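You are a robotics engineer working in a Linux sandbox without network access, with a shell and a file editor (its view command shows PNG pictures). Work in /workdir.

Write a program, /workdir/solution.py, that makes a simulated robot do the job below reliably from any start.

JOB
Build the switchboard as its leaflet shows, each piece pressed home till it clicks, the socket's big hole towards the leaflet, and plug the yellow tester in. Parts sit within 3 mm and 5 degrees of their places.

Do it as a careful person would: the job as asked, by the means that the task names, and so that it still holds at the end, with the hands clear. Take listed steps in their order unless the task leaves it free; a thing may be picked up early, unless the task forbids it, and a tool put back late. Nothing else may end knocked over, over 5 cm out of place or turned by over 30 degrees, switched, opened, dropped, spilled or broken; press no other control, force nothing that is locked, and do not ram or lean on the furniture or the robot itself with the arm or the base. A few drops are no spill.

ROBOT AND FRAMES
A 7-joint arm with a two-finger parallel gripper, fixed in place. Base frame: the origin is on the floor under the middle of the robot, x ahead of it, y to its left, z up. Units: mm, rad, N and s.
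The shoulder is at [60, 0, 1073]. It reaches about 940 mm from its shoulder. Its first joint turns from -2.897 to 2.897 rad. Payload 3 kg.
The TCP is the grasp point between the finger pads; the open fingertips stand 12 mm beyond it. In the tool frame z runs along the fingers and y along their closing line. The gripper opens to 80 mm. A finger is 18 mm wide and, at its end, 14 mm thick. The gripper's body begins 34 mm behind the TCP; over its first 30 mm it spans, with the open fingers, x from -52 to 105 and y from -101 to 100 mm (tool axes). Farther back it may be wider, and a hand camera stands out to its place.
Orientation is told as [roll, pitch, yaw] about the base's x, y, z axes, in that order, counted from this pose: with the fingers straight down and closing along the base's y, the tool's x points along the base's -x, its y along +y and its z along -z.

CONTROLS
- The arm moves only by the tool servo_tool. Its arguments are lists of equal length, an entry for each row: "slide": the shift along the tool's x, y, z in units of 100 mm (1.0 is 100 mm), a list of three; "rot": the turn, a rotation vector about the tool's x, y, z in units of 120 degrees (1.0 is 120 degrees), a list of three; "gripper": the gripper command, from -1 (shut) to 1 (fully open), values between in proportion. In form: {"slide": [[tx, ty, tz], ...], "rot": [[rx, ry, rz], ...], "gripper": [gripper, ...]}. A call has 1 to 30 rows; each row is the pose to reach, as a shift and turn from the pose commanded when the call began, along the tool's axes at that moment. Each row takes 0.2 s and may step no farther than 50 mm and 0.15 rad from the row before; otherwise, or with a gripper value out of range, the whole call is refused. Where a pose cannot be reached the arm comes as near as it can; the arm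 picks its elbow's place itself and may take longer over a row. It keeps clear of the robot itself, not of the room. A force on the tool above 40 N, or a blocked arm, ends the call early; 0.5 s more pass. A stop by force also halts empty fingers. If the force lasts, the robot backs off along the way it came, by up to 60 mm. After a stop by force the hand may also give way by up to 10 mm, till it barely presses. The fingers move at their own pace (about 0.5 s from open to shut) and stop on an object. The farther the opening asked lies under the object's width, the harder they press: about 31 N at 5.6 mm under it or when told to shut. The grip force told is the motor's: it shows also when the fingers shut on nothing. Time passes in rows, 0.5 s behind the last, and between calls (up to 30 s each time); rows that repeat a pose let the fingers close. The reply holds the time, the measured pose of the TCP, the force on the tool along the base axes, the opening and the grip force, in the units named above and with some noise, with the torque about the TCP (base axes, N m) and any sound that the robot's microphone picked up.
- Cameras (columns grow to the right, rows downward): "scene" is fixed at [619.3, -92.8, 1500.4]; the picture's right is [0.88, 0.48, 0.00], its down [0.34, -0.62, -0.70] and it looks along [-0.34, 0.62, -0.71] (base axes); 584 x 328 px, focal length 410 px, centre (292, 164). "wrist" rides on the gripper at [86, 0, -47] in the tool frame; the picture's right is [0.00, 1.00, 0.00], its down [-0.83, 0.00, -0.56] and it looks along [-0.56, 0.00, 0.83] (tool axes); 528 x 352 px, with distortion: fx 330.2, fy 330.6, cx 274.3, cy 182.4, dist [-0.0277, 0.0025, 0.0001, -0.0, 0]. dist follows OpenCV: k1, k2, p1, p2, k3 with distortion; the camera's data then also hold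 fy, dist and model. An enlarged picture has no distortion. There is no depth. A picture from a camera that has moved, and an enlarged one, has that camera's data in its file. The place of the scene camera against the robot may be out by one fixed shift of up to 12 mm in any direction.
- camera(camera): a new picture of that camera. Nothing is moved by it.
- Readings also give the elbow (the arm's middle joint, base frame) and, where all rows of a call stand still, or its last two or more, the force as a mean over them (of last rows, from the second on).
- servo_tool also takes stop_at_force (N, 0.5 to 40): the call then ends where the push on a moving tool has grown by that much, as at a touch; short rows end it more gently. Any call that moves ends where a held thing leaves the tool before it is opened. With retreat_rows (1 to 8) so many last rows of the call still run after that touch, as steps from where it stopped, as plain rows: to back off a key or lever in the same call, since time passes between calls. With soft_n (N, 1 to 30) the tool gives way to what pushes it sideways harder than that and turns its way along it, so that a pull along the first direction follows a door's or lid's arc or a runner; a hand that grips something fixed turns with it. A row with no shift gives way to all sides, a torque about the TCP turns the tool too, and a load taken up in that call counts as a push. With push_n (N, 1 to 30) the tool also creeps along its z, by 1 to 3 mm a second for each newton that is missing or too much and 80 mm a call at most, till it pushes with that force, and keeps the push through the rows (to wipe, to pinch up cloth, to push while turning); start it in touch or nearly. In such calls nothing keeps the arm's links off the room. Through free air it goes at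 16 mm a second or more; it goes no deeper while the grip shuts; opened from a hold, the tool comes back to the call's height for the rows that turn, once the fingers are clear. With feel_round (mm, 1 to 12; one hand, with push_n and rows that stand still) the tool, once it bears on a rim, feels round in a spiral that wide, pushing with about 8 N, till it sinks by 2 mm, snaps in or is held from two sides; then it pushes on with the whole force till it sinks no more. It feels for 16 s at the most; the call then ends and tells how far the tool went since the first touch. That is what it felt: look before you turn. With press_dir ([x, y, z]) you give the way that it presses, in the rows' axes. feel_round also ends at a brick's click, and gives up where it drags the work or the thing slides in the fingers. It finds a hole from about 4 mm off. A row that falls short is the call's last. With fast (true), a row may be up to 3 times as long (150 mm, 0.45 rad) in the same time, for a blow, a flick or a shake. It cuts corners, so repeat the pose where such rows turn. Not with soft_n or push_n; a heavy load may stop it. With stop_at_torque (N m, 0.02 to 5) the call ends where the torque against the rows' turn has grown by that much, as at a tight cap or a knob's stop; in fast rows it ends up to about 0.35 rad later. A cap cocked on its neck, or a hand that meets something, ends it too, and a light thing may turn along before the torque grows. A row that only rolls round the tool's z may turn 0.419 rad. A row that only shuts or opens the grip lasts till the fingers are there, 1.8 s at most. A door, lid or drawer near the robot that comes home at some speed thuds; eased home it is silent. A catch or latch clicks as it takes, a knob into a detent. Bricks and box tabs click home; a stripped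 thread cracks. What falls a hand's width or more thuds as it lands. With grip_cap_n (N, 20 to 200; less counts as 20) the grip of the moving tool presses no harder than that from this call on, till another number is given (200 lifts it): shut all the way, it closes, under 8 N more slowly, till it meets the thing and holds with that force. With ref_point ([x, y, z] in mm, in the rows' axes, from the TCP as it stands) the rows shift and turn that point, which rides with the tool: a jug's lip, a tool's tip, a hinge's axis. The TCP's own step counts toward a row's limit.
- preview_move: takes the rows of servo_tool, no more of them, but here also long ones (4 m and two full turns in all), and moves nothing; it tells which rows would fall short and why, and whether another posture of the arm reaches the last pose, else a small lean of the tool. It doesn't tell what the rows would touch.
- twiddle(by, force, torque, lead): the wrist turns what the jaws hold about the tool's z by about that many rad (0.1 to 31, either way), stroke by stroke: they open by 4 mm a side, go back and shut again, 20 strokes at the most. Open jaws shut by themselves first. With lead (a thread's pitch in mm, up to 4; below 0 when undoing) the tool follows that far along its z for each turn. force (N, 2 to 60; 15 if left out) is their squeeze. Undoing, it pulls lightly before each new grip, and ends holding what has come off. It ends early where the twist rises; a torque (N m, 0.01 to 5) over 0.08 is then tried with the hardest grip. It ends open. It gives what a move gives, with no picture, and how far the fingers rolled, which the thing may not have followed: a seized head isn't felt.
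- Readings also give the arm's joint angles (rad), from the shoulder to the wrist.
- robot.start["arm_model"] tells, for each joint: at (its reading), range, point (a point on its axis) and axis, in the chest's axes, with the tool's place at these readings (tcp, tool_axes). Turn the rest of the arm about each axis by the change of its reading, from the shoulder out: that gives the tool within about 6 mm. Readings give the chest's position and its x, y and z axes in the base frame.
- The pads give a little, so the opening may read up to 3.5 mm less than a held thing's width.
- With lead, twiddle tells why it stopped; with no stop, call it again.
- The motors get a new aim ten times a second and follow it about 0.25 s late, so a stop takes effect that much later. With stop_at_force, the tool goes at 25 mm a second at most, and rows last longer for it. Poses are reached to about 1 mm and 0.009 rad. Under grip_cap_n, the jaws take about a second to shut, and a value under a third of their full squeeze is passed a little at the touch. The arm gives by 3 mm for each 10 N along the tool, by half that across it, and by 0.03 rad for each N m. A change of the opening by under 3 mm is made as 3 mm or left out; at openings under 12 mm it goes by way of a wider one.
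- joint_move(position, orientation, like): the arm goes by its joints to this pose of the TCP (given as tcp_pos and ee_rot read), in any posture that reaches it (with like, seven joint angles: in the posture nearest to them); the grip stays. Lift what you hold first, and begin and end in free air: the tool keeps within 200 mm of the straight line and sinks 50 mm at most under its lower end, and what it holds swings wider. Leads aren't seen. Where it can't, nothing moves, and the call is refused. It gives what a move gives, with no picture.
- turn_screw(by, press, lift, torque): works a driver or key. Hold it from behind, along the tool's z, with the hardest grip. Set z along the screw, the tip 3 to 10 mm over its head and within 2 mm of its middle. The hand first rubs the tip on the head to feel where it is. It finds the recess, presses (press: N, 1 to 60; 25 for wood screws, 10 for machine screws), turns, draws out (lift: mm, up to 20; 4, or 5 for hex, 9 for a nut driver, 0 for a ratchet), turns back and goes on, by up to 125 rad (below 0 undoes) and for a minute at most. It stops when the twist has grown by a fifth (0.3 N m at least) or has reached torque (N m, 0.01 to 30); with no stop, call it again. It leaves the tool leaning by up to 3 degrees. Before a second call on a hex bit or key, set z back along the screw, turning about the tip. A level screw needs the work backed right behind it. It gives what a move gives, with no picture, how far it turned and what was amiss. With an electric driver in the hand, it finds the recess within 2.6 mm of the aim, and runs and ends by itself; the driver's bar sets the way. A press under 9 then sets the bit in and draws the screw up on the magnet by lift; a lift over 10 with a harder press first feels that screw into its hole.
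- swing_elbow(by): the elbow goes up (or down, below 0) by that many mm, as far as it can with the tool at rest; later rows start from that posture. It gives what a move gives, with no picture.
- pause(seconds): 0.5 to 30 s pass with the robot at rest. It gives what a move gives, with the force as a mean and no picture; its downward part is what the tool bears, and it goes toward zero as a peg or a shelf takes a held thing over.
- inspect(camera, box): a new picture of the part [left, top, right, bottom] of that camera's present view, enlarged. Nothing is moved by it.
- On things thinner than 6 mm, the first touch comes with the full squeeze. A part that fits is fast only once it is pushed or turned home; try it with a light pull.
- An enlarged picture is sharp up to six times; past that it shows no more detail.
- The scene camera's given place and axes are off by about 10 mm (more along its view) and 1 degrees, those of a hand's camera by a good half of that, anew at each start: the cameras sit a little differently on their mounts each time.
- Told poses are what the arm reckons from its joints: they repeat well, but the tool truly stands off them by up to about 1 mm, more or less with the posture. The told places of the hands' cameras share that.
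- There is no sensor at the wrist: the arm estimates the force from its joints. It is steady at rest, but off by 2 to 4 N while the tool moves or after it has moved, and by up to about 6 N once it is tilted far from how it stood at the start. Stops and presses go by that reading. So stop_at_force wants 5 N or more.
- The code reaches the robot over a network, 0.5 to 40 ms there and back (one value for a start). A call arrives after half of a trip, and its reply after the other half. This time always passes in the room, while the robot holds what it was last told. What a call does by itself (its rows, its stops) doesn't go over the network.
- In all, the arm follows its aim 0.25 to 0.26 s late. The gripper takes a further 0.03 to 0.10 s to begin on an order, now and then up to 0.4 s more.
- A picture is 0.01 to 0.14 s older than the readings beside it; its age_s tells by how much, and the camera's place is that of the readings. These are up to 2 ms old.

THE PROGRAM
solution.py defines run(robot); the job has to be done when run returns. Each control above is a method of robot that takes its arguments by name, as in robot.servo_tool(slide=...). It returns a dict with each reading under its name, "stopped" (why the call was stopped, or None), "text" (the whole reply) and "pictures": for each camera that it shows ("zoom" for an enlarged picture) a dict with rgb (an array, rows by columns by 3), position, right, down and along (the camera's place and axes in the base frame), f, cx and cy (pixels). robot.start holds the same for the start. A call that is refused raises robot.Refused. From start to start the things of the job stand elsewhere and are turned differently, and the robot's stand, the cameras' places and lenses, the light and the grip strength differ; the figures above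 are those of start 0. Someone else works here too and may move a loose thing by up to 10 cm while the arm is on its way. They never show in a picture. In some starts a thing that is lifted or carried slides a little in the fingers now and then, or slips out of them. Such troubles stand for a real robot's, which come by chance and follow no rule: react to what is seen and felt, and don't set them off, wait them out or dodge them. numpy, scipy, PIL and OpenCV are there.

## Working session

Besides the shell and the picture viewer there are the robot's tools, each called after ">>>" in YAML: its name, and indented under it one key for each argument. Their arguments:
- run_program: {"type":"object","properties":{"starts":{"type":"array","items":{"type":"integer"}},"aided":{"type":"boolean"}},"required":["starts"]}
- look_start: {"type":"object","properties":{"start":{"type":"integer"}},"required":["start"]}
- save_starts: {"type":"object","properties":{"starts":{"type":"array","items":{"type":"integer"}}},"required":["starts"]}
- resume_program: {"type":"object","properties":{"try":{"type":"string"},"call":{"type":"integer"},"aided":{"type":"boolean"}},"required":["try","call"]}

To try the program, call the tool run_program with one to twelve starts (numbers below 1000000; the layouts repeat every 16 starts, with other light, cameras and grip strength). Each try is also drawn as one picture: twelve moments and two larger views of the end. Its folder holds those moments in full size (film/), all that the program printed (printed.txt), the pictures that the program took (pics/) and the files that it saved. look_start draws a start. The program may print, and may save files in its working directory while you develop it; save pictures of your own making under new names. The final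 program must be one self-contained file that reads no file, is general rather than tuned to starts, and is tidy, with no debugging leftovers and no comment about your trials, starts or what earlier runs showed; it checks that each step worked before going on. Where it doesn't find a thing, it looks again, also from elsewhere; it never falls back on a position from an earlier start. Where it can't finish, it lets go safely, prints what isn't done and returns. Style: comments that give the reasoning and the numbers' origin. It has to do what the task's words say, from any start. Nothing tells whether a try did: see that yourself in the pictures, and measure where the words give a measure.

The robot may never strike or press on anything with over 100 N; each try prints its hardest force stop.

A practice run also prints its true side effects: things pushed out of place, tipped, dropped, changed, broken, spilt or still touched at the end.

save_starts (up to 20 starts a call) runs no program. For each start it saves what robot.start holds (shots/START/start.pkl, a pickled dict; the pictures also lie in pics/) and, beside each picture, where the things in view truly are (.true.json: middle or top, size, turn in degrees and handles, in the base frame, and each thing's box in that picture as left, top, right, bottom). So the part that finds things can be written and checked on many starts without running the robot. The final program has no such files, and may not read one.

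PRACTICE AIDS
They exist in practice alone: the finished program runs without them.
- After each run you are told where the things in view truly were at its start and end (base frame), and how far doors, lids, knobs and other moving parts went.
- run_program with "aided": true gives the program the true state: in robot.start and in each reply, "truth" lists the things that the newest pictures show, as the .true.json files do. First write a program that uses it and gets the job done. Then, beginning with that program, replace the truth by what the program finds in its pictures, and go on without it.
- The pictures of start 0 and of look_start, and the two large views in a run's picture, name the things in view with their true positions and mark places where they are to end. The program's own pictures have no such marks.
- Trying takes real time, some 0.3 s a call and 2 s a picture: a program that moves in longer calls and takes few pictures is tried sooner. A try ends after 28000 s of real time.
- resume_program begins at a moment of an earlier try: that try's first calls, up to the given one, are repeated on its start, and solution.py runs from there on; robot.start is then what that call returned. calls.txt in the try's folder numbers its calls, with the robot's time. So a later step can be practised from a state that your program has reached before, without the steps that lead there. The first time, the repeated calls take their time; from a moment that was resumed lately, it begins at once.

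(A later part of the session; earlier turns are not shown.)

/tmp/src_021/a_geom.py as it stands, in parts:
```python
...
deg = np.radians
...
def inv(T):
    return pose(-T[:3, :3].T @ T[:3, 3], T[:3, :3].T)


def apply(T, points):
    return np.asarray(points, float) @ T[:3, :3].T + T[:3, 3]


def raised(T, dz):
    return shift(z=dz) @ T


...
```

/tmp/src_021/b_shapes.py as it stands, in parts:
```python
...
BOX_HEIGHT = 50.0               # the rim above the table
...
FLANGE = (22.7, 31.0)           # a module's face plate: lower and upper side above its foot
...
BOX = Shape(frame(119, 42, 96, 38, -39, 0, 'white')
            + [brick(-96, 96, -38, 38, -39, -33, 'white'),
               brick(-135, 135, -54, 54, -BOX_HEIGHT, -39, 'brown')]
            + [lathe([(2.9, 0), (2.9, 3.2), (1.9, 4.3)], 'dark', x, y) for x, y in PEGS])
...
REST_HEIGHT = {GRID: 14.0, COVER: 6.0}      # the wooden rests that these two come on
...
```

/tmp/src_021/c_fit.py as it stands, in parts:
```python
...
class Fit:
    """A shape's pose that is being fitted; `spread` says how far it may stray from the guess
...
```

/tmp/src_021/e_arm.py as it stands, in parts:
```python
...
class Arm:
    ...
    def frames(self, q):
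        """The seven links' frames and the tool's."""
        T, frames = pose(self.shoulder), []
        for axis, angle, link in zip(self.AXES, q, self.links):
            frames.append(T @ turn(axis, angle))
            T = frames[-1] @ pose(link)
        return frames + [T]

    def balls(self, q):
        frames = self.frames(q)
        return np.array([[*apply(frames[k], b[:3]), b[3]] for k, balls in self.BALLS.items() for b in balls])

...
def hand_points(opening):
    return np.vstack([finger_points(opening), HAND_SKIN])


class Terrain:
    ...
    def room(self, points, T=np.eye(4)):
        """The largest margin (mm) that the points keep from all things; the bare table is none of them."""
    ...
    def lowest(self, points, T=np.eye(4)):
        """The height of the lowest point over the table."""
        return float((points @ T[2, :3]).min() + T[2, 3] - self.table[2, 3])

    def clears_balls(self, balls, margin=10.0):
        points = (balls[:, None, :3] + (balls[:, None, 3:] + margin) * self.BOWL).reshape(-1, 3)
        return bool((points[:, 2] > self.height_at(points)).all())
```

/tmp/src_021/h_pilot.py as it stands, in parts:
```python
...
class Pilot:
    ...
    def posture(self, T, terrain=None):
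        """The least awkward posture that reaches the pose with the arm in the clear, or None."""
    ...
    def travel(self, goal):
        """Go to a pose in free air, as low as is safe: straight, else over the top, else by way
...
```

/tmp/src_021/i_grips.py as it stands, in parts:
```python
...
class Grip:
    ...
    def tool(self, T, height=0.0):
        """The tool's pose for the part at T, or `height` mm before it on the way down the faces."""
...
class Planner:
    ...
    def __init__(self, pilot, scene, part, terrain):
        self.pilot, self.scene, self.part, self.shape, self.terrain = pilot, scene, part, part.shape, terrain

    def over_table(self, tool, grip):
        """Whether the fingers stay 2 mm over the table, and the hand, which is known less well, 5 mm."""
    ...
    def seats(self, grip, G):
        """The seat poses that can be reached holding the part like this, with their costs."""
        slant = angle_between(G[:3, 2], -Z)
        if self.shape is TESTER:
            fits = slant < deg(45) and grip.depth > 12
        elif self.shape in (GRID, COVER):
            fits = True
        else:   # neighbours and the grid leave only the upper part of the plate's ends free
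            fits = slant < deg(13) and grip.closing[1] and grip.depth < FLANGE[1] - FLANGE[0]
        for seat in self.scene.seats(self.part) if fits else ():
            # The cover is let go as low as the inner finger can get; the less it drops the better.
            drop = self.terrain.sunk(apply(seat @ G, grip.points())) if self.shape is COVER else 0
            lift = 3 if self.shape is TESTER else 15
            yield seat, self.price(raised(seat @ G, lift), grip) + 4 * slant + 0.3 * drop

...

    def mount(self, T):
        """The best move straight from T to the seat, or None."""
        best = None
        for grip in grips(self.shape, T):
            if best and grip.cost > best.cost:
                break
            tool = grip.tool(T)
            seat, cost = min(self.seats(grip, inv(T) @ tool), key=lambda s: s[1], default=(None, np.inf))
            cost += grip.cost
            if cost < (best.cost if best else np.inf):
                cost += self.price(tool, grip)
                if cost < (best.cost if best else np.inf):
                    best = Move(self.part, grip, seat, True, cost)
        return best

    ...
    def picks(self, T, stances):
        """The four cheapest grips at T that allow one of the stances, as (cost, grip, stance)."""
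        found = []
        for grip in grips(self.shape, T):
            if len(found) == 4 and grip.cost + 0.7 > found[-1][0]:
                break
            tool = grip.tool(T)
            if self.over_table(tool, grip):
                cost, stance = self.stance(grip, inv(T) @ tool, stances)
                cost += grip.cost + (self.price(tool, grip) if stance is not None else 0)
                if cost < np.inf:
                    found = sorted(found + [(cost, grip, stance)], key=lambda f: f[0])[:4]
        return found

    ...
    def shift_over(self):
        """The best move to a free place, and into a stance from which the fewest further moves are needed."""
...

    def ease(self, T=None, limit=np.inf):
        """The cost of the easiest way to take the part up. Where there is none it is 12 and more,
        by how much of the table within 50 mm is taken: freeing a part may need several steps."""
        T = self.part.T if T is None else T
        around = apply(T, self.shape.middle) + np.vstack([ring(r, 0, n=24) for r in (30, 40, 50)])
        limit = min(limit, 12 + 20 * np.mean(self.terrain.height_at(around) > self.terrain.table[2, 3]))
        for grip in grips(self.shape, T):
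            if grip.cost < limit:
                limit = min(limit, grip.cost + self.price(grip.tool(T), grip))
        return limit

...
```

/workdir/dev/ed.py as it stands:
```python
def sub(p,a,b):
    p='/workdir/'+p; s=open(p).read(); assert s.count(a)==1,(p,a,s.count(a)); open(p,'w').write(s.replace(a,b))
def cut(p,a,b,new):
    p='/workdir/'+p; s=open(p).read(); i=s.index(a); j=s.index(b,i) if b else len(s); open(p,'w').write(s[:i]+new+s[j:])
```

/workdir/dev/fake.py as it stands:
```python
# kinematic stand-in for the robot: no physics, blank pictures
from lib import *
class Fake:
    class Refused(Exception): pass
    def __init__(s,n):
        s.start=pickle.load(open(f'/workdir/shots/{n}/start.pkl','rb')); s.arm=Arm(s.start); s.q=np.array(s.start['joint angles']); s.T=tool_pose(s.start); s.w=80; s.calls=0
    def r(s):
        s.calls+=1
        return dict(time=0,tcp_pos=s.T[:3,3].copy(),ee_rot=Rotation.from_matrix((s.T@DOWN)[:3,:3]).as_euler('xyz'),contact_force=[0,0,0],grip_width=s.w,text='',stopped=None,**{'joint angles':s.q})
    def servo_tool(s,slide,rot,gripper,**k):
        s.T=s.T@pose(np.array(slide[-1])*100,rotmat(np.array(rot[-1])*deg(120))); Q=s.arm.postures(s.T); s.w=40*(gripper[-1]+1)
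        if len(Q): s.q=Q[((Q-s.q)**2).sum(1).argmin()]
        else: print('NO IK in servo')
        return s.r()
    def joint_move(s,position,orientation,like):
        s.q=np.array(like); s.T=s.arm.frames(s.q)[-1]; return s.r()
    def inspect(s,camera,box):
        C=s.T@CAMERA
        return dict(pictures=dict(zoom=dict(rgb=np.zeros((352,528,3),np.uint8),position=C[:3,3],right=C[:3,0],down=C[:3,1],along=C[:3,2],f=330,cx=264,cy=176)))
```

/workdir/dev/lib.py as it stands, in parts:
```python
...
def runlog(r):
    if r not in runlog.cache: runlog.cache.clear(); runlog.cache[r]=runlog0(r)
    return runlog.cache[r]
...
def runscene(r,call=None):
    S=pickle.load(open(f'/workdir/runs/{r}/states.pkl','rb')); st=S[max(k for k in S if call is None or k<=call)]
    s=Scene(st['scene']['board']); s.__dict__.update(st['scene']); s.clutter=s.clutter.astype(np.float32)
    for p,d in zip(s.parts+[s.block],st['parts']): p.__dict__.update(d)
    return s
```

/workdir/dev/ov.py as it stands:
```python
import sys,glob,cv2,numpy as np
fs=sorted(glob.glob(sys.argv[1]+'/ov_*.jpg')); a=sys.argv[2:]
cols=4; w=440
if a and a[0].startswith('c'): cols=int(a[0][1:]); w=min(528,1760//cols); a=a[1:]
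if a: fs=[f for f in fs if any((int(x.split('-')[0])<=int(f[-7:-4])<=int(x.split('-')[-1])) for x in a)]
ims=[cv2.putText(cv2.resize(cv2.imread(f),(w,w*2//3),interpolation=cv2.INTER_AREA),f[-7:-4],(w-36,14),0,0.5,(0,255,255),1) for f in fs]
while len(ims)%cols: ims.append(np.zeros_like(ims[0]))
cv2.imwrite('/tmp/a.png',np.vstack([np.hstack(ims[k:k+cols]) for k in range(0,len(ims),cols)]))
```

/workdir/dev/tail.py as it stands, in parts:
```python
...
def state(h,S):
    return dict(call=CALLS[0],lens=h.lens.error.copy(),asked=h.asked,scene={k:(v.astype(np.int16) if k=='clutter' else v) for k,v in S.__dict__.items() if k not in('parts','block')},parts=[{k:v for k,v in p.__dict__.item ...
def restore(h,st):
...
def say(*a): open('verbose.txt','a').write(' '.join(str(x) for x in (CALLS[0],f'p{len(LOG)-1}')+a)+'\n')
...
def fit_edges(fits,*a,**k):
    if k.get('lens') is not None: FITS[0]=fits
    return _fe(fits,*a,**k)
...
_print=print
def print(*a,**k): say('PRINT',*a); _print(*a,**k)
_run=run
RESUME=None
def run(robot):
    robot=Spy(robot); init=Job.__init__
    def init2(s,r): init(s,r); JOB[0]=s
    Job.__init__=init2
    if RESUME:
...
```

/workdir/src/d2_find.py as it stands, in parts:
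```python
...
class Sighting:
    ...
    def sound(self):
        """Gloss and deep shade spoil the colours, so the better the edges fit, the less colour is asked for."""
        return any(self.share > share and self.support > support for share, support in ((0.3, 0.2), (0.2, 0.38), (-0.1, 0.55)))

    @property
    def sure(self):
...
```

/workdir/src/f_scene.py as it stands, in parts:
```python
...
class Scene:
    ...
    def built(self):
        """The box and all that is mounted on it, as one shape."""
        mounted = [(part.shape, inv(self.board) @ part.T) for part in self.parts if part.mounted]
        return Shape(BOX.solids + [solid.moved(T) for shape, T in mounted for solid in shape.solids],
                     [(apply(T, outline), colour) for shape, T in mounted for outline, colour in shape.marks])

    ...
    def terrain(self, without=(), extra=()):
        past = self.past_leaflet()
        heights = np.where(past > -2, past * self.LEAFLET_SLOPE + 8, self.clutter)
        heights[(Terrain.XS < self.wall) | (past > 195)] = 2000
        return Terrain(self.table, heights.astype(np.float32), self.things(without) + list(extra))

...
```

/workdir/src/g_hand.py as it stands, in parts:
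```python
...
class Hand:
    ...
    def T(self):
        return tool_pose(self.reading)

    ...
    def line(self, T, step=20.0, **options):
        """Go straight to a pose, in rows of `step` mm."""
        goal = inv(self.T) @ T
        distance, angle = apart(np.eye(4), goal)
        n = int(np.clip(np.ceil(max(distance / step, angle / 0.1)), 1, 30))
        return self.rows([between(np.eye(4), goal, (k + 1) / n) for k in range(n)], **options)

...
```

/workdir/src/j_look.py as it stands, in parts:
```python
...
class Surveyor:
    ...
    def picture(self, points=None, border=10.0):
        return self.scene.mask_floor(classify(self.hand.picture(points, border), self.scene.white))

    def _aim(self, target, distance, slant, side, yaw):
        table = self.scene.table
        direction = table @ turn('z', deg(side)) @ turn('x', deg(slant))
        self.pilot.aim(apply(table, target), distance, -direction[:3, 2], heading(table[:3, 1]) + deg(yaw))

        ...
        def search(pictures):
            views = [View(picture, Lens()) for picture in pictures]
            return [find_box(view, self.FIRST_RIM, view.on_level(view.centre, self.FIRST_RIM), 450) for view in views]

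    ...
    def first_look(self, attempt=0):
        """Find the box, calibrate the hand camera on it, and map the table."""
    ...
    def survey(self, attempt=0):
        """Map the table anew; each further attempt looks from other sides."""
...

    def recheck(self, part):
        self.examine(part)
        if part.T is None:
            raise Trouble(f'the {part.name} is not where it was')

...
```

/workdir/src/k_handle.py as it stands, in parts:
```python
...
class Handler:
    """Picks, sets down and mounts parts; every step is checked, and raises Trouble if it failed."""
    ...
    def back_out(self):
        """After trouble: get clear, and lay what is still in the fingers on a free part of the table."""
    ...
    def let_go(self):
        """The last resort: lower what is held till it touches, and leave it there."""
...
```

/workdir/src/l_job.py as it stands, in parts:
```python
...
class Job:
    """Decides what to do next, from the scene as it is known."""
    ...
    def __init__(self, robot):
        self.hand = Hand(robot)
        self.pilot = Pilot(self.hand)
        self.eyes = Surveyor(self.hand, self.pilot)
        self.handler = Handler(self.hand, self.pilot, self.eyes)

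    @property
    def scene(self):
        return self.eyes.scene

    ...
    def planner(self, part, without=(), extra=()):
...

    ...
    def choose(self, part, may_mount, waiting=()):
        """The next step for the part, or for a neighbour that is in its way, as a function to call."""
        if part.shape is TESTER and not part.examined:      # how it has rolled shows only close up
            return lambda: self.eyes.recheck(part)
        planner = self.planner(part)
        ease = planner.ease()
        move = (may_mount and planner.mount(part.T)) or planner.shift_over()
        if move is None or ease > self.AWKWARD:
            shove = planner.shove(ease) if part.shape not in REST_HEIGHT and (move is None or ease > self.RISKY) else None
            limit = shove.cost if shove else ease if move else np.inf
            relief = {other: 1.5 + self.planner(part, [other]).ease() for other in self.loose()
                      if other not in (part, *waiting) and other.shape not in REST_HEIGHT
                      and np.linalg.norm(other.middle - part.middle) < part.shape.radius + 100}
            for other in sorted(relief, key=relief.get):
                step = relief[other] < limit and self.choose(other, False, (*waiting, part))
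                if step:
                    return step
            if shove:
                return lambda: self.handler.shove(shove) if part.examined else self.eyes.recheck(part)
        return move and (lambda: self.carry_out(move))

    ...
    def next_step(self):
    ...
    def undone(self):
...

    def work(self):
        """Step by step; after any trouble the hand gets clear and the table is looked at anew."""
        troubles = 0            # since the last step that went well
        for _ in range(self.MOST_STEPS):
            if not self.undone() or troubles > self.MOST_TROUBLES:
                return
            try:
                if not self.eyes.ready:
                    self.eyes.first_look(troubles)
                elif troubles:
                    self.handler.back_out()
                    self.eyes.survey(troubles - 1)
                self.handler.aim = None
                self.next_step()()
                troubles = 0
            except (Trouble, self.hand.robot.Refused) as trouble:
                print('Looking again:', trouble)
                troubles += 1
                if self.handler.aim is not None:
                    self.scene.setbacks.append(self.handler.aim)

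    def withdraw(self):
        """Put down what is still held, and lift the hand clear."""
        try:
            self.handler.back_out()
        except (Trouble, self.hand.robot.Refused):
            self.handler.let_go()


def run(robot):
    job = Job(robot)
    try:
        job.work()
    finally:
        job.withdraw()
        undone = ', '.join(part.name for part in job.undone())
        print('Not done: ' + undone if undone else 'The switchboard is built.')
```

View /workdir/runs/022_start45/film.png

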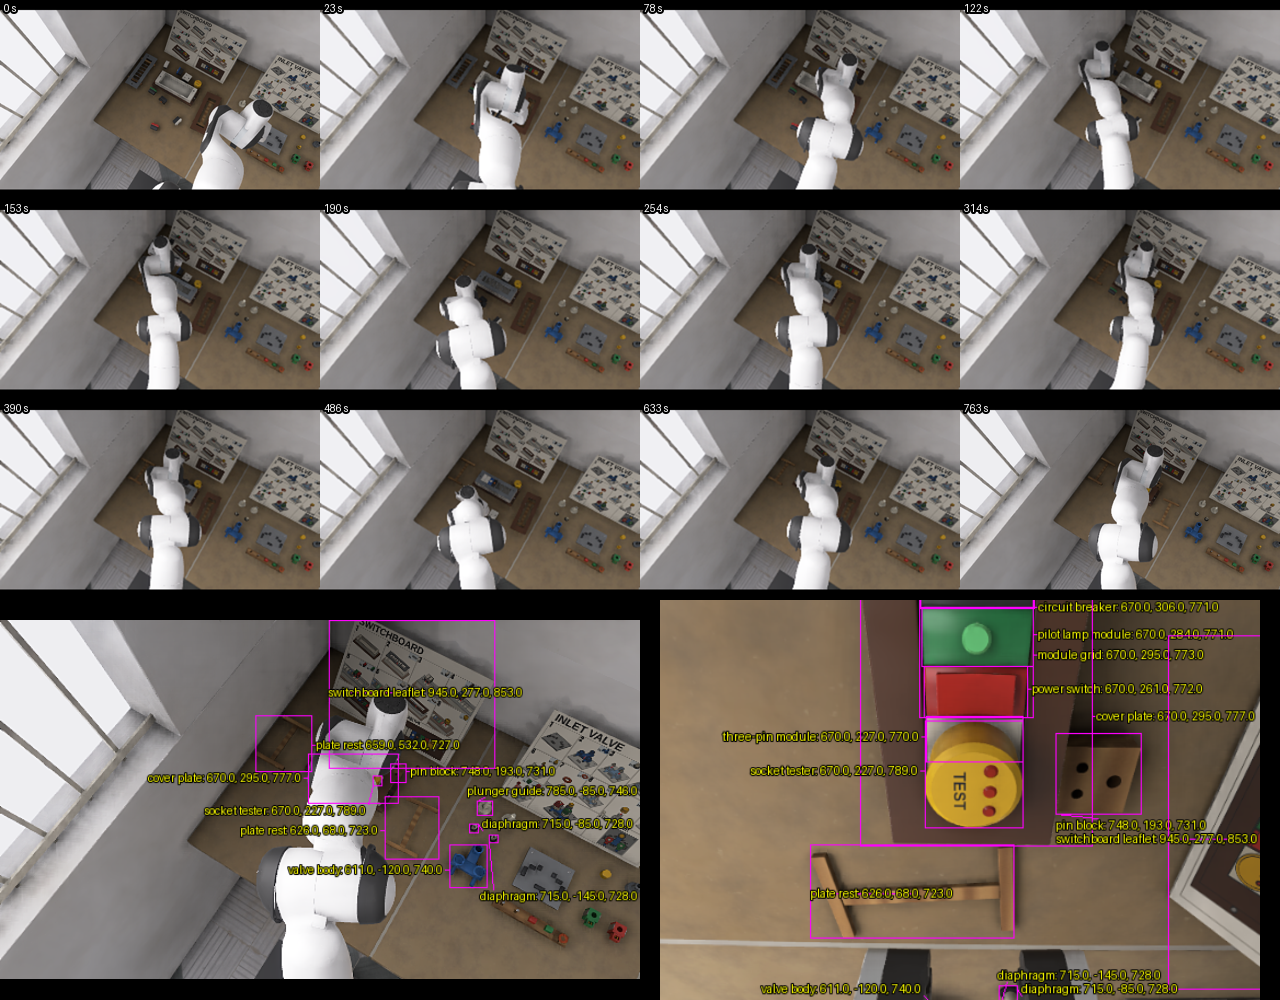

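```bash
cd /workdir; grep -B14 -A12 'no free way' runs/022_start47/verbose.txt | cut -c1-150 | head -90; python dev/ov.py runs/022_start33 c3 20 24 90
```

```text
295 p37 --- state
295 p37 PICK bell button [  13. -181.   18.] tilt 0 y w45 l0 d6.5 o59
299 p38  confirm 1.1mm 0.4d sup 0.74 share 0.87 
306 p38  w 43.9
306 p38 MOUNT
314 p39  inhand [-0. -0. -0.] [-0.2 -0.5  0.1] sup 0.77 [-0.1 -0.2  0.1] 0.80
318 p39  feel short [-0.1  0.5  7.7] STOP
319 p39  HEARD  snap
320 p39  press ['soft_n'] [ 0.3  0.  -6.8] z 19.7 clicks 4
322 p39 --- state
322 p39 PICK circuit breaker [-177. -218.   11.] tilt 84 y w45 l-14 d19 o59
328 p40  confirm 1.1mm 1.9d sup 0.84 share 0.73 
335 p40  w 44.3
335 p40 LAY [  14. -212.    2.]
335 p40 PRINT Looking again: there is no free way for the arm
335 p40 BACKOUT
336 p40 PRINT Looking again: there is no free way for the arm
336 p40 BACKOUT
345 p40  feel short [-0.4 -0.1  3. ] STOP
388 p49  examine tester [ 140. -196.   22.] tilt 88 1.4mm 1.2d
397 p52  examine circuit breaker [-162. -227.   17.] tilt 1 2.4mm 179.9d
397 p52 MAP missing []
397 p52 --- state
397 p52 PICK circuit breaker [-162. -227.   17.] tilt 1 y w45 l0 d6.5 o59
400 p53  confirm 0.3mm 0.7d sup 0.83 share 0.80 
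407 p53  w 43.9
407 p53 MOUNT
417 p54  inhand [0.2 0.  2.9] [-0.2 -0.8  0.2] sup 0.77 [0.  0.2 0.2] 0.76
421 p54  feel short [-0.6  0.2 12.1] STOP
```

View /tmp/a.png

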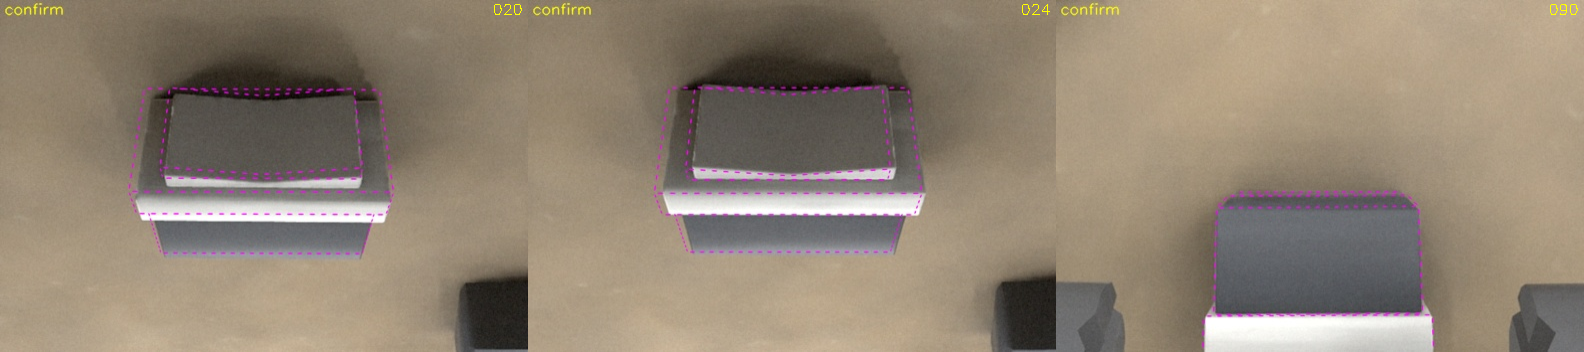

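```bash
cd /workdir; dev/e <<'E'
from fake import *
r='022_start47'; L=runlog(r); S=runscene(r,322); F=Fake(47); J=Job(F); J.eyes.scene=S; h=J.hand; P=J.pilot
F.q=L[39].e['q']; F.T=L[39].e['T']; h.reading=F.r()
p=S.parts[4]; m=J.planner(p).shift_over(); print(m.cost,np.degrees(m.grip.lean),apply(inv(S.table),m.goal[:3,3]))
planned=m.goal@inv(p.T)@m.grip.tool(p.T)
F.q=L[40].e['q']; F.T=L[40].e['T']; F.w=44; h.reading=F.r(); h.asked=34
h.line(m.grip.tool(p.T,35)); P.terrain=S.terrain([p]); hold=inv(m.grip.tool(p.T))@p.T; P.load=apply(hold,p.shape.points)
print('q',h.q,'goal q',P.posture(raised(planned,30)), 'range',h.arm.__dict__.keys())
pts=np.vstack([hand_points(44),P.load])
oc=P._clear
def cl(way,points,margin):
    for start, end in zip(way, way[1:]):
        for t in np.linspace(0, 1, int(np.abs(end - start).max() / 0.03) + 2):
            q = start + t * (end - start); T = P.arm.frames(q)[-1]
            a,b,c=P.terrain.room(points, T),P.terrain.lowest(points, T),P.terrain.clears_balls(P.arm.balls(q), 0)
            if a<margin or b<15 or not c: print('  blocked',len(way),round(t,2),a,margin,round(b),c,apply(inv(S.table),T[:3,3]).round(),q.round(2)); return False
    return True
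P._clear=cl
try: P.travel(raised(planned,30)); print('ok')
except Trouble as t: print(t)
E
sed -n 1,98p src/e_arm.py
```

```text
10.82098723794692 -14.0 [-165.313 -248.534    1.627]
q [ 1.631  0.593 -0.161  2.151 -0.405  0.288  1.377] goal q [ 1.686  0.57  -0.053  2.236 -1.982  0.829 -0.348] range dict_keys(['shoulder', 'links', 'upper', 'fore', 'hand', 'limits'])
  blocked 4 0.04 0.0 1.5 33 True [-180. -229.   53.] [ 1.63  0.59 -0.16  2.15 -0.43  0.3   1.35]
  blocked 4 0.08 0.0 1.5 53 True [-180. -230.   73.] [ 1.58  0.54 -0.11  2.16 -0.49  0.35  1.34]
  blocked 4 0.09 0.0 1.5 73 True [-180. -230.   93.] [ 1.54  0.49 -0.07  2.17 -0.51  0.39  1.34]
  blocked 4 0.09 0.0 1.5 103 True [-180. -229.  123.] [ 1.55  0.42 -0.07  2.19 -0.46  0.44  1.29]
ok
# ======================================================================
# The arm's kinematics and bulk
# ======================================================================
DOWN = np.diag([-1.0, 1.0, -1.0, 1.0])      # the tool's axes at roll = pitch = yaw = 0
TIP = 12.0                                  # the fingertips beyond the TCP
PAD = 3.0                                   # the pads' middle beyond the TCP


def tool_pose(reading):
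    return pose(reading['tcp_pos'], Rotation.from_euler('xyz', reading['ee_rot']).as_matrix()) @ DOWN


def turns(axis, angles):
    """Rotation matrices for an array of angles."""
    i, j = {'y': (2, 0), 'z': (0, 1)}[axis]
    R = np.zeros(np.shape(angles) + (3, 3)) + np.eye(3)
    R[..., i, i] = R[..., j, j] = np.cos(angles)
    R[..., j, i] = np.sin(angles)
    R[..., i, j] = -R[..., j, i]
    return R


class Arm:
    """Joints turn about z, y, z, y, z, y, z of the upright arm; lengths come from arm_model."""
    AXES = 'zyzyzyz'
    # Balls (x, y, z, radius) round the elbow, the forearm with its bulge, and the wrist.
    BALLS = {3: [(0, 0, 0, 90), (-82, 0, 90, 70)],
             4: [(0, 0, -230, 65), (0, 60, -160, 45), (0, 85, -90, 45), (0, 70, 0, 65)],
             5: [(0, 0, 0, 62), (-88, 0, 15, 55), (-88, 0, -40, 58)]}

    def __init__(self, start):
        model = start['arm_model']
        points, axes = np.array(model['point'] + [model['tcp']], float), np.array(model['axis'], float)
        for i in range(6, -1, -1):          # turn every joint back to zero, from the hand inwards
            R = rotmat(-unit(axes[i]) * model['at'][i])
            points[i + 1:] = (points[i + 1:] - points[i]) @ R.T + points[i]
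        self.shoulder = points[0] + start['chest position']
        self.links = np.diff(points, axis=0) * [1, 0, 1]
        self.upper = points[3] - points[1]
        self.fore = points[5] - points[3]
        self.hand = points[7] - points[5]
        self.limits = np.array(model['range'], float)

    def frames(self, q):
        """The seven links' frames and the tool's."""
        T, frames = pose(self.shoulder), []
        for axis, angle, link in zip(self.AXES, q, self.links):
            frames.append(T @ turn(axis, angle))
            T = frames[-1] @ pose(link)
        return frames + [T]

    def balls(self, q):
        frames = self.frames(q)
        return np.array([[*apply(frames[k], b[:3]), b[3]] for k, balls in self.BALLS.items() for b in balls])

    def postures(self, T):
        """Joint angles that reach the tool pose, in closed form for a sweep of the last joint."""
        q7 = np.tile(np.arange(*self.limits[6], 0.025), 2)
        branch = np.repeat([1, -1], len(q7) // 2)
        R6 = T[:3, :3] @ turns('z', -q7)
        reach = T[:3, 3] - R6 @ self.hand - self.shoulder
        a, b = np.linalg.norm(self.upper), np.linalg.norm(self.fore)
        stretched = np.arctan2(self.upper[0], self.upper[2]) - np.arctan2(self.fore[0], self.fore[2])
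        with np.errstate(invalid='ignore'):
            q4 = stretched + np.arccos(((reach ** 2).sum(1) - a * a - b * b) / (2 * a * b))
            v4 = turns('y', -q4) @ self.upper + self.fore
            v6 = np.einsum('nji,nj->ni', R6, reach)
            q6 = wrap(branch * np.arccos(v4[:, 2] / np.hypot(v6[:, 0], v6[:, 2])) - np.arctan2(v6[:, 0], v6[:, 2]))
            u = np.einsum('nij,nj->ni', turns('y', q6), v6)
            q5 = wrap(np.arctan2(0, v4[:, 0]) - np.arctan2(u[:, 1], u[:, 0]))
            R3 = R6 @ turns('y', -q6) @ turns('z', -q5) @ turns('y', -q4)
            q1, q3 = np.arctan2(R3[:, 1, 2], R3[:, 0, 2]), np.arctan2(R3[:, 2, 1], -R3[:, 2, 0])
            q2 = np.arccos(np.clip(R3[:, 2, 2], -1, 1))
            q = np.vstack([np.column_stack([q1, q2, q3, q4, q5, q6, q7]),
                           np.column_stack([wrap(q1 + np.pi), -q2, wrap(q3 + np.pi), q4, q5, q6, q7])])
            # Keep 0.12 rad from the stops, and the elbow bent enough for a sound force reading.
            ok = ((q > self.limits[:, 0] + 0.12) & (q < self.limits[:, 1] - 0.12)).all(1)
            return q[ok & (q[:, 3] > stretched + 0.25) & (np.abs(q[:, 2]) < 1.4)]

    def strain(self, q):
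        """How awkward postures are: elbow aside, forearm rolled, near a stop or stretched."""
        room = np.minimum(q - self.limits[:, 0], self.limits[:, 1] - q)
        return (q[..., 2] ** 2 + 0.15 * q[..., 4] ** 2 + 8 * (np.maximum(0.45 - room, 0) ** 2).sum(-1)
                + 4 * np.maximum(1.1 - q[..., 3], 0) ** 2)


def skin(solids, spacing):
    """Points all over the solids' surfaces, about `spacing` mm apart."""
    points = []
    for solid in solids:
        for a, b, c in solid.corners[ConvexHull(solid.corners).simplices]:
            n = int(max(np.linalg.norm(b - a), np.linalg.norm(c - a), np.linalg.norm(c - b)) / spacing * 1.5) + 1
            i, j = np.triu_indices(n + 1)
            points.append(a + np.outer(i / n, b - a) + np.outer((n - j) / n, c - a))
    points = np.vstack(points)
    thinned = points[np.unique(np.floor(points / spacing), axis=0, return_index=True)[1]]
    return np.vstack([thinned] + [s.corners for s in solids])
```

```bash
cd /workdir; sed -i "s/scene={k:(v.astype(np.int16) if k=='clutter' else v)/scene={k:(v.astype(np.int16) if k=='clutter' else list(v) if k=='setbacks' else v)/" dev/tail.py; dev/e <<'E'
from fake import *
r='022_start47'; L=runlog(r); S=runscene(r,322); S.setbacks=[]; F=Fake(47); J=Job(F); J.eyes.scene=S; h=J.hand; P=J.pilot
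F.q=L[39].e['q']; F.T=L[39].e['T']; h.reading=F.r()
p=S.parts[4]; m=J.planner(p).shift_over(); print(m.cost,np.degrees(m.grip.lean),apply(inv(S.table),m.goal[:3,3]),S.wall)
planned=m.goal@inv(p.T)@m.grip.tool(p.T)
p.T=L[40].e['things'][0][1]
F.q=L[40].e['q']; F.T=L[40].e['T']; F.w=44; h.reading=F.r(); h.asked=34
h.line(m.grip.tool(p.T,35)); P.terrain=S.terrain([p]); hold=inv(m.grip.tool(p.T))@p.T; P.load=apply(hold,p.shape.points)
print('q',h.q,'goal q',P.posture(raised(planned,30)), P.terrain.room(hand_points(44),h.T), apply(inv(S.table)@h.T,hand_points(44)).min(0))
def cl(way,points,margin):
    for start, end in zip(way, way[1:]):
        for t in np.linspace(0, 1, int(np.abs(end - start).max() / 0.03) + 2):
            q = start + t * (end - start); T = P.arm.frames(q)[-1]
            a,b,c=P.terrain.room(points, T),P.terrain.lowest(points, T),P.terrain.clears_balls(P.arm.balls(q), 0)
            if a<margin or b<15 or not c: print('  blocked',len(way),round(t,2),a,margin,round(b),c,apply(inv(S.table),T[:3,3]).round(),q.round(2)); return False
    return True
P._clear=cl
try: P.travel(raised(planned,30)); print('ok')
except Trouble as t: print(t)
E
```

```text
9.76780666723715 -14.0 [  14.081 -211.558    1.595] -299.5
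q [ 1.62   0.594 -0.151  2.146 -0.42   0.295  1.377] goal q [1.104 0.954 0.013 1.438 0.05  1.77  0.052] 1.5 [-298.257 -345.368   39.26 ]
  blocked 4 0.53 0.0 1.5 19 True [ -77. -215.   53.] [ 1.4   0.68 -0.05  1.86 -0.17  1.08  0.75]
ok
```

```bash
cd /workdir; for r in 32 33 44 47; do echo == $r; grep -v -e '--- state' runs/022_start$r/verbose.txt | grep -B7 -A8 -e 'PRINT.*left the tool' -e 'PRINT.*properly' | cut -c1-130; done; grep -h SHOVE -A6 runs/022*/verbose.txt | cut -c1-130; grep -h peak runs/022*/verbose.txt
```

```text
== 32
412 p39  inhand [-0.2 -0.  -0.2] [-0.2 -0.1  0.1] sup 0.71
418 p39 PICK power switch [ -48. -218.   18.] tilt 0 y w45 l0 d6.5 o59
423 p40  confirm 1.2mm 1.0d sup 0.76 share 0.91 
430 p40  w 43.9
430 p40 MOUNT
432 p40  HEARD  thud
432 p40  STOPPED the held thing left the tool; the commanded pose is now the measured one
432 p40 PRINT Looking again: a move was stopped: the held thing left the tool; the commanded pose is now the measured one
432 p40 BACKOUT
464 p49  examine tester [ 135. -221.   24.] tilt 89 2.8mm 1.2d
475 p52  examine power switch [ -31. -165.   18.] tilt 1 1.5mm 179.7d
475 p52 MAP missing []
475 p52 PICK power switch [ -31. -165.   18.] tilt 1 y w45 l0 d6.5 o59
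479 p53  confirm 1.0mm 1.2d sup 0.76 share 0.90 
486 p53  w 43.9
486 p53 MOUNT
== 33
495 p91  inhand [0.  0.  0.1] [ 0.2 -0.2 -0.1] sup 0.58
499 p91  feel short [ 0.4 -0.   2.7] STOP
501 p91 PICK second light switch [-106. -218.   18.] tilt 0 y w45 l0 d6.5 o59
508 p92  confirm 2.5mm 0.4d sup 0.68 share 0.70 
515 p92  w 43.8
515 p92 MOUNT
516 p92  STOPPED stopped in row 4: the held thing left the tool; the commanded pose is now the measured one
516 p92 PRINT Looking again: a move was stopped: stopped in row 4: the held thing left the tool; the commanded pose is now the mea
516 p92 BACKOUT
551 p101  examine tester [ 78. -83.  22.] tilt 90 2.3mm 5.9d
563 p104  examine second light switch [ -90. -225.   18.] tilt 1 1.1mm 3.9d
563 p104 MAP missing []
563 p104 PICK second light switch [ -90. -225.   18.] tilt 1 y w45 l0 d6.5 o59
567 p105  confirm 1.0mm 0.4d sup 0.71 share 0.83 
574 p105  w 44.1
574 p105 MOUNT
== 44
120 p21  inhand [ 0.  -0.  -0.1] [ 0.2  0.  -0.6] sup 0.64
124 p21  feel short [0.4 0.1 0.9] STOP
126 p21 PICK first light switch [ -78. -218.   18.] tilt 0 y w45 l0 d6.5 o59
131 p22  confirm 1.4mm 0.2d sup 0.76 share 0.83 
138 p22  STOPPED stopped in row 7: the held thing left the tool; the commanded pose is now the measured one
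138 p22  feel short [ 0.1 -0.1 -0.4] STOP
138 p22  w 35.3
138 p22 PRINT Looking again: the first light switch is not properly in the fingers
138 p22 BACKOUT
170 p31  examine tester [101. 121.  28.] tilt 1 0.9mm 1.6d
170 p31 MAP missing []
170 p31 PICK first light switch [ -78. -215.   18.] tilt 3 y w45 l0 d6.5 o59
178 p32  confirm 1.0mm 1.1d sup 0.67 share 0.74 
185 p32  w 43.9
185 p32 MOUNT
192 p33  inhand [ 0.6 -0.   0.3] [-0.3  0.1 -0.2] sup 0.54 [-0.1  1.1  0.6] 0.82
--
586 p65  inhand [-0.1  0.   0.1] [ 0.1  0.3 -0.3] sup 0.81
588 p65  feel short [ 0.2 -0.   3.3] STOP
590 p65 PICK socket [ -15. -155.   16.] tilt 0 y w45 l0 d6.5 o59
595 p66  confirm 1.1mm 0.5d sup 0.91 share 0.87 
602 p66  STOPPED stopped in row 7: the held thing left the tool; the commanded pose is now the measured one
602 p66  feel short [ 0.8 -0.6 -1.5] STOP
602 p66  w 35.1
602 p66 PRINT Looking again: the socket is not properly in the fingers
602 p66 BACKOUT
635 p75  examine tester [101. 121.  27.] tilt 1 0.7mm 0.6d
651 p78  examine socket [   3. -162.   17.] tilt 0 1.8mm 0.5d
651 p78 MAP missing []
651 p78 PICK socket [   3. -162.   17.] tilt 0 y w45 l0 d6.5 o59
655 p79  confirm 0.3mm 0.3d sup 0.92 share 0.75 
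660 p79  w 44.5
660 p79 MOUNT
== 47
552 p64  press ['soft_n'] [ 0.2  0.3 -7. ] z 19.7 clicks 7
554 p64 PICK socket [ -75. -244.   15.] tilt 0 y w45 l0 d6.5 o59
558 p65  confirm 2.0mm 0.5d sup 0.93 share 0.90 
565 p65  w 44.6
565 p65 MOUNT
567 p65  HEARD  thud
567 p65  STOPPED the held thing left the tool; the commanded pose is now the measured one
567 p65 PRINT Looking again: a move was stopped: the held thing left the tool; the commanded pose is now the measured one
567 p65 BACKOUT
601 p74  examine tester [ 140. -196.   22.] tilt 89 0.5mm 5.8d
612 p77  examine socket [ -33. -196.   22.] tilt 84 0.8mm 0.3d
612 p77 MAP missing []
612 p77 PICK socket [ -33. -196.   22.] tilt 84 x w45 l-14 d19 o59
616 p78  confirm 0.7mm 0.1d sup 0.88 share 0.87 
623 p78  w 44.3
623 p78 LAY [ -76. -212.    4.]
61 p14 SHOVE power switch [-143.  125.   11.] tilt 84 behind [35. 20. -0.]
76 p17  examine power switch [-118.  136.   11.] tilt 84 14.3mm 21.8d
76 p17 --- state
76 p17 PICK grid [-208. -112.   17.] tilt 0 x w48 l0 d5 o52
81 p18  confirm 1.7mm 0.2d sup 0.87 share 0.87 
88 p18  w 46.8
88 p18 MOUNT
--
75 p17 SHOVE first light switch [-95. 120.  10.] tilt 86 top [ 39. -10.   0.]
78 p17  feel short [-0.1  0.1  3.7] STOP
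80 p17  feel short [-16.5  28.9  -0.1] STOP
92 p20  examine first light switch [-93. 119.  10.] tilt 84 2.7mm 180.0d
92 p20 --- state
92 p20 SHOVE first light switch [-93. 119.  10.] tilt 84 top [19. -5.  0.]
95 p20  feel short [-0.2  0.1  3.1] STOP
109 p23  examine first light switch [-93. 119.  10.] tilt 85 12.1mm 179.9d
109 p23 --- state
109 p23 PICK socket [ 22. 110.  15.] tilt 1 x w45 l14 d13 o52
112 p24  confirm 0.7mm 0.8d sup 0.89 share 0.76 
119 p24  w 44.3
720 p72 peak MB 535 cpu 138
1072 p149 peak MB 531 cpu 401
620 p55 peak MB 528 cpu 102
761 p84 peak MB 538 cpu 176
563 p49 peak MB 534 cpu 75
791 p90 peak MB 533 cpu 207
```

```bash
cd /workdir; cat > dev/stats.py <<'E'
import glob,re,sys,collections,numpy as np
pat=sys.argv[1] if len(sys.argv)>1 else 'runs/0[12]*'
C=collections.defaultdict(lambda:[0,0,0]); ev=[]
for f in sorted(glob.glob('/workdir/'+pat+'/verbose.txt')):
    if '019_' in f or '020_' in f: continue
    L=open(f).read().split('\n'); n=0
    for i,l in enumerate(L):
        if ' PICK ' not in l: continue
        blk=[]
        for x in L[i+1:]:
            if '--- state' in x or 'BACKOUT' in x: break
            blk.append(x)
        if any('NO' in x and 'confirm' in x for x in blk): continue
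        n+=1; d=float(re.search(r' d([\d.]+)',l).group(1)); name=l.split('PICK ')[1].split(' [')[0]
        kind=name if name in('grid','cover','tester') else 'module'
        drop=any('left the tool' in x or 'properly' in x for x in blk)
        ih=[np.array(re.search(r'inhand \[([^\]]*)\]',x).group(1).split(),float) for x in blk if 'inhand' in x]
        slid=bool(ih) and np.linalg.norm(ih[0])>1.8
        c=C[kind,d]; c[0]+=1; c[1]+=drop; c[2]+=slid
        if drop or slid: ev.append(f"{f.split('/')[-2]} #{n} {name} d{d} {'DROP' if drop else 'slid %.1f'%np.linalg.norm(ih[0])}")
for k in sorted(C): print(k,C[k])
print('\n'.join(ev))
E
python dev/stats.py
```

```text
('cover', 3.0) [1, 0, np.int64(0)]
('cover', 5.5) [21, 2, np.int64(1)]
('grid', 5.0) [27, 2, np.int64(2)]
('module', 6.5) [192, 10, np.int64(18)]
('module', 10.0) [19, 0, np.int64(2)]
('module', 13.0) [31, 2, np.int64(5)]
('module', 16.0) [39, 0, np.int64(3)]
('module', 19.0) [82, 1, np.int64(11)]
('tester', 6.5) [3, 0, np.int64(0)]
('tester', 10.0) [5, 0, np.int64(0)]
('tester', 13.0) [2, 0, np.int64(0)]
('tester', 14.0) [24, 0, np.int64(1)]
('tester', 16.0) [6, 0, np.int64(1)]
('tester', 19.0) [3, 0, np.int64(0)]
014_start3 #2 grid d5.0 slid 4.9
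014_start3 #4 first light switch d6.5 slid 3.6
014_start3 #6 first light switch d6.5 slid 1.9
014_start3 #10 bell button d6.5 DROP
014_start3 #16 pilot lamp d6.5 slid 4.4
015_start14 #1 bell button d13.0 slid 2.6
015_start15 #1 first light switch d10.0 slid 6.4
015_start15 #3 first light switch d19.0 slid 2.6
015_start15 #6 second light switch d19.0 DROP
015_start15 #7 second light switch d19.0 slid 2.6
015_start15 #12 circuit breaker d16.0 slid 1.9
015_start15 #15 pilot lamp d19.0 slid 2.4
015_start15 #16 pilot lamp d6.5 slid 3.0
015_start15 #19 socket d13.0 slid 1.8
015_start15 #20 socket d6.5 DROP
015_start4 #7 second light switch d6.5 slid 3.8
015_start4 #14 power switch d19.0 slid 5.7
015_start4 #18 cover d5.5 slid 4.5
017_start35 #5 power switch d19.0 slid 2.4
017_start46 #6 socket d13.0 DROP
017_start46 #17 power switch d13.0 slid 2.4
017_start46 #20 cover d5.5 DROP
018_start33 #1 grid d5.0 DROP
018_start34 #16 power switch d6.5 slid 4.7
018_start34 #19 cover d5.5 DROP
018_start36 #3 first light switch d19.0 slid 22.3
018_start36 #4 first light switch d6.5 slid 3.5
018_start36 #9 bell button d16.0 slid 2.2
018_start36 #17 power switch d6.5 slid 4.4
018_start37 #13 power switch d19.0 slid 22.1
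018_start37 #18 tester d16.0 slid 3.6
018_start39 #1 grid d5.0 slid 15.9
018_start39 #6 second light switch d13.0 slid 4.6
018_start39 #7 second light switch d19.0 slid 2.8
018_start40 #6 second light switch d6.5 slid 2.9
018_start40 #15 power switch d19.0 slid 15.2
018_start40 #16 power switch d6.5 slid 4.0
018_start40 #17 socket d6.5 DROP
018_start40 #18 socket d6.5 slid 4.8
021_start32 #3 first light switch d13.0 DROP
021_start32 #5 first light switch d6.5 DROP
021_start32 #13 circuit breaker d6.5 slid 3.8
021_start32 #15 pilot lamp d6.5 slid 3.4
021_start32 #17 power switch d6.5 slid 3.5
021_start32 #19 socket d6.5 DROP
021_start35 #5 second light switch d19.0 slid 6.8
021_start42 #2 grid d5.0 DROP
021_start42 #20 tester d14.0 slid 1.9
022_start32 #3 first light switch d13.0 slid 4.5
022_start32 #15 power switch d6.5 DROP
022_start32 #16 power switch d6.5 slid 3.2
022_start32 #17 socket d16.0 slid 11.2
022_start33 #6 second light switch d6.5 DROP
022_start33 #9 bell button d19.0 slid 7.6
022_start33 #18 socket d6.5 slid 3.6
022_start43 #5 second light switch d10.0 slid 1.9
022_start44 #3 first light switch d6.5 DROP
022_start44 #14 pilot lamp d6.5 slid 2.4
022_start44 #19 socket d6.5 DROP
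022_start47 #10 circuit breaker d6.5 slid 2.9
022_start47 #16 socket d6.5 DROP
```

```bash
cd /workdir; dev/e <<'E'
from ed import *
sub('src/i_grips.py',"""        else:   # neighbours and the grid leave only the upper part of the plate's ends free
            fits = slant < deg(13) and grip.closing[1] and grip.depth < FLANGE[1] - FLANGE[0]
""","""        else:
            # Neighbours leave only the plate's ends free. Held 13 mm deep, the plate is between
            # them when the fingertips meet the grid; it is then pressed home from above.
            fits = slant < deg(13) and grip.closing[1] and grip.depth <= 13
""")
sub('src/d2_find.py',"""        return any(self.share > share and self.support > support for share, support in ((0.3, 0.2), (0.2, 0.38), (-0.1, 0.55)))
""","""        return any(self.share > share and self.support > support
                   for share, support in ((0.3, 0.2), (0.2, 0.38), (-0.1, 0.55), (-0.6, 0.66)))
""")
sub('src/h_pilot.py',"for t in np.linspace(0, 1, int(np.abs(end - start).max() / 0.03) + 2):","for t in np.linspace(0, 1, int(np.abs(end - start).max() / 0.03) + 2)[1:]:")
# pick price limit
sub('src/i_grips.py','''    def mount(self, T):
        """The best move straight from T to the seat, or None."""''','''    def pick_price(self, tool, grip):
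        price = self.price(tool, grip)
        return price if price < self.dearest else np.inf

    def mount(self, T):
        """The best move straight from T to the seat, or None."""''')
sub('src/i_grips.py',"                cost += self.price(tool, grip)\n","                cost += self.pick_price(tool, grip)\n")
sub('src/i_grips.py',"cost += grip.cost + (self.price(tool, grip) if stance","cost += grip.cost + (self.pick_price(tool, grip) if stance")
sub('src/i_grips.py',"""self.shape, self.terrain = pilot, scene, part, part.shape, terrain
""","""self.shape, self.terrain = pilot, scene, part, part.shape, terrain
        self.dearest = np.inf       # the highest price that a pick may have
""")
sub('src/i_grips.py','''    def ease(self, T=None''','''    def move(self, may_mount):
        """The next move for the part, or None. One more regrip is better than a pick that
        skims a wall or has next to no room; those are priced at 3.3 and more."""
        for self.dearest in (np.inf,) if self.shape in REST_HEIGHT else (3.3, np.inf):
            move = (may_mount and self.mount(self.part.T)) or self.shift_over()
            if move:
                return move
        return None

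    def ease(self, T=None''')
sub('src/l_job.py',"        move = (may_mount and planner.mount(part.T)) or planner.shift_over()\n","        move = planner.move(may_mount)\n")
# last look
sub('src/j_look.py','''    def recheck(self''','''    def looks_built(self):
        """A last look from above, which also leaves the hand well clear of the board."""
        self.pilot.terrain = self.scene.terrain()
        self._aim((0, 0, BOX_HEIGHT), 280, 0, 0, 0)
        fit = Fit(self.scene.built(), self.scene.board, (1, 1, 0.7, 0.003, 0.003, 0.005))
        fit_edges([fit], [self.picture(apply(self.scene.board, BOX.corners))], (2, 1))
        return fit.support > 0.3

    def recheck(self''')
cut('src/l_job.py','    def work(self):',None,'''    def work(self):
        """Step by step; after any trouble the hand gets clear and the table is looked at anew."""
        troubles = 0            # since the last step that went well
        for _ in range(self.MOST_STEPS):
            if not self.undone() or troubles > self.MOST_TROUBLES:
                return
            try:
                if not self.eyes.ready:
                    self.eyes.first_look(troubles)
                elif troubles:
                    self.handler.back_out()
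                    self.eyes.survey(troubles - 1)
                self.handler.aim = None
                self.next_step()()
                troubles = 0
            except self.mishaps as trouble:
                print('Looking again:', trouble)
                troubles += 1
                if self.handler.aim is not None:
                    self.scene.setbacks.append(self.handler.aim)

    def withdraw(self):
        """Put down what is still held, and lift the hand clear."""
        try:
            self.handler.back_out()
        except self.mishaps:
            self.handler.let_go()

    def report(self):
        if self.undone():
            return 'Not done: ' + ', '.join(part.name for part in self.undone())
        with contextlib.suppress(*self.mishaps):
            if self.eyes.looks_built():
                return 'The switchboard is built.'
        return 'All parts were pressed home, but the last look could not confirm it.'


def run(robot):
    job = Job(robot)
    try:
        job.work()
    finally:
        job.withdraw()
        print(job.report())
''')
sub('src/l_job.py',"""        self.handler = Handler(self.hand, self.pilot, self.eyes)
""","""        self.handler = Handler(self.hand, self.pilot, self.eyes)
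        # A picture that shows nothing of what is sought can also leave a fit without data.
        self.mishaps = (Trouble, robot.Refused, ValueError, IndexError, cv2.error)
""")
sub('dev/tail.py',"def print(*a,**k): say('PRINT',*a); _print(*a,**k)","def print(*a,**k):\n    say('PRINT',*a); _print(*a,**k)\n    if isinstance(a[-1],Exception) and not isinstance(a[-1],Trouble): say(traceback.format_exc()); _print(traceback.format_exc())\n_fe2=fit_edges\ndef fit_edges(fits,*a,**k):\n    r=_fe2(fits,*a,**k); FITS[1:]=[fits[0]]; return r\n_wrap(Surveyor,'looks_built',None,lambda s,c:say('LASTLOOK %.2f'%FITS[1].support))")
E
cd dev;  (python t_plan.py 0 1 2 3 4 5 6 7 > /tmp/s1.txt 2>&1 &  python t_plan.py 24 25 26 27 28 29 30 31 > /tmp/s2.txt 2>&1; wait); cat /tmp/s1.txt /tmp/s2.txt; python -c "import numpy as np; print(np.linalg.LinAlgError.__mro__)"
```

```text
0: tes:L-7/5 fir:U14/5 sec:L7/3 sec:U-20/3 bel:U14/5 cir:L0/1 cir:U-14/2 pil:U-14/3 pow:U-14/2 soc:U7/4 cov:M7/5 tes:Lz-26/3 tes:Lz-7/3 tes:M50/5  16
1: soc:DRAG[ 0. 40.] fir:U-26/5 sec:L0/1 sec:U-14/2 bel:L14/5 bel:U-14/3 cir:U-14/4 pil:DRAG[ -0. -65.] pil:U-14/3 pow:U40/3 cov:M-7/5 tes:Lz-26/4 tes:Lz7/3 tes:M50/5  23
2: bel:L7/7 tes:Lz7/7 fir:L7/5 fir:U40/6 sec:U-14/6 bel:U-20/6 cir:U-14/2 pil:U-14/2 pow:U-20/3 cov:M7/5 tes:Lz-26/4 tes:Lz-7/3 tes:M50/5  30
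3: cir:L20/6 fir:U-14/5 sec:U-14/2 bel:L7/6 bel:U46/4 cir:U-14/2 pil:U-14/2 pow:U-14/2 cov:M7/5 tes:M40/6  10
4: fir:L14/5 fir:U-14/2 sec:L20/3 sec:U-20/4 bel:Lz-20/6 bel:U40/3 cir:U-14/2 pil:U-14/2 pow:U-14/2 soc:U-7/3 cov:M0/5  18
5: bel:Lz-26/10 fir:U-20/3 sec:U-14/3 bel:U-14/2 cir:U-14/2 pil:U-14/2 pow:U-14/2 soc:U14/9 cov:M7/5  30
6: bel:DRAG[17. 10.] fir:U14/4 sec:U40/4 bel:U14/4 cir:Lz0/5 cir:U-14/4 pil:U-14/3 pow:U-14/2 cov:M-7/6  24
7: soc:PUSH[ 7. 19.] fir:Lz14/8 fir:U-14/2 sec:L7/5 sec:U-14/2 bel:U-14/5 cir:Lz0/5 cir:U-14/3 pil:U-14/3 pow:U-14/2 soc:U-7/4 cov:M0/5 tes:Lz-7/5 tes:M50/5  18
24: bel:U-26/4 gri:M-14/5 fir:U-14/6 sec:U-26/5 cir:L14/4 cir:U-20/3 pil:Lz0/5 pil:U-14/2 pow:Lz20/7 pow:U-14/2 cov:M7/5 tes:Lz-7/4 tes:M46/5  13
25: fir:Lz0/6 fir:U-14/3 bel:L7/5 bel:U-14/3 cir:U-14/2 pil:Lz0/4 pil:U-14/2 pow:U-14/2 cov:M-7/5 tes:Lz0/4 tes:M46/5  8
26: bel:Lz30/10 fir:U-14/3 sec:U-14/3 bel:U-20/3 cir:U-20/3 pil:U-26/5 pow:U40/5 tes:L-26/4 soc:U20/6 cov:M7/5 tes:M46/5  14
27: tes:L-7/4 fir:U-7/7 sec:L30/6 sec:U-14/3 bel:U-14/3 cir:U-14/2 pil:U-14/2 pow:U-14/2 cov:M7/5 tes:Lz0/2 tes:M50/5  16
28: pow:PUSH[35. 20.] fir:U-14/7 sec:U-20/3 bel:L7/3 bel:U-14/2 cir:U-14/2 pil:U-14/2 pow:U-30/6 soc:U7/3 cov:M7/5  21
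29: bel:L-7/4 fir:U-14/2 sec:U14/4 bel:U-14/3 cir:U-14/3 pil:L-7/2 pil:U-14/2 pow:U-14/2 cov:M7/5  9
30: fir:Lz14/6 fir:U-14/2 soc:U0/4 bel:Lz0/8 bel:U-14/4 cir:U-20/2 pil:U-20/3 pow:L0/3 pow:U-20/3 cov:M0/5 tes:M50/5  17
31: soc:U-14/6 fir:U-26/7 sec:U40/4 bel:U-30/4 cir:L7/2 cir:U-14/2 pil:Lz-20/6 pil:U-14/2 pow:U-14/6 cov:M7/5 tes:Lz-7/3 tes:M46/6  21
(<class 'numpy.linalg.LinAlgError'>, <class 'ValueError'>, <class 'Exception'>, <class 'BaseException'>, <class 'object'>)
```

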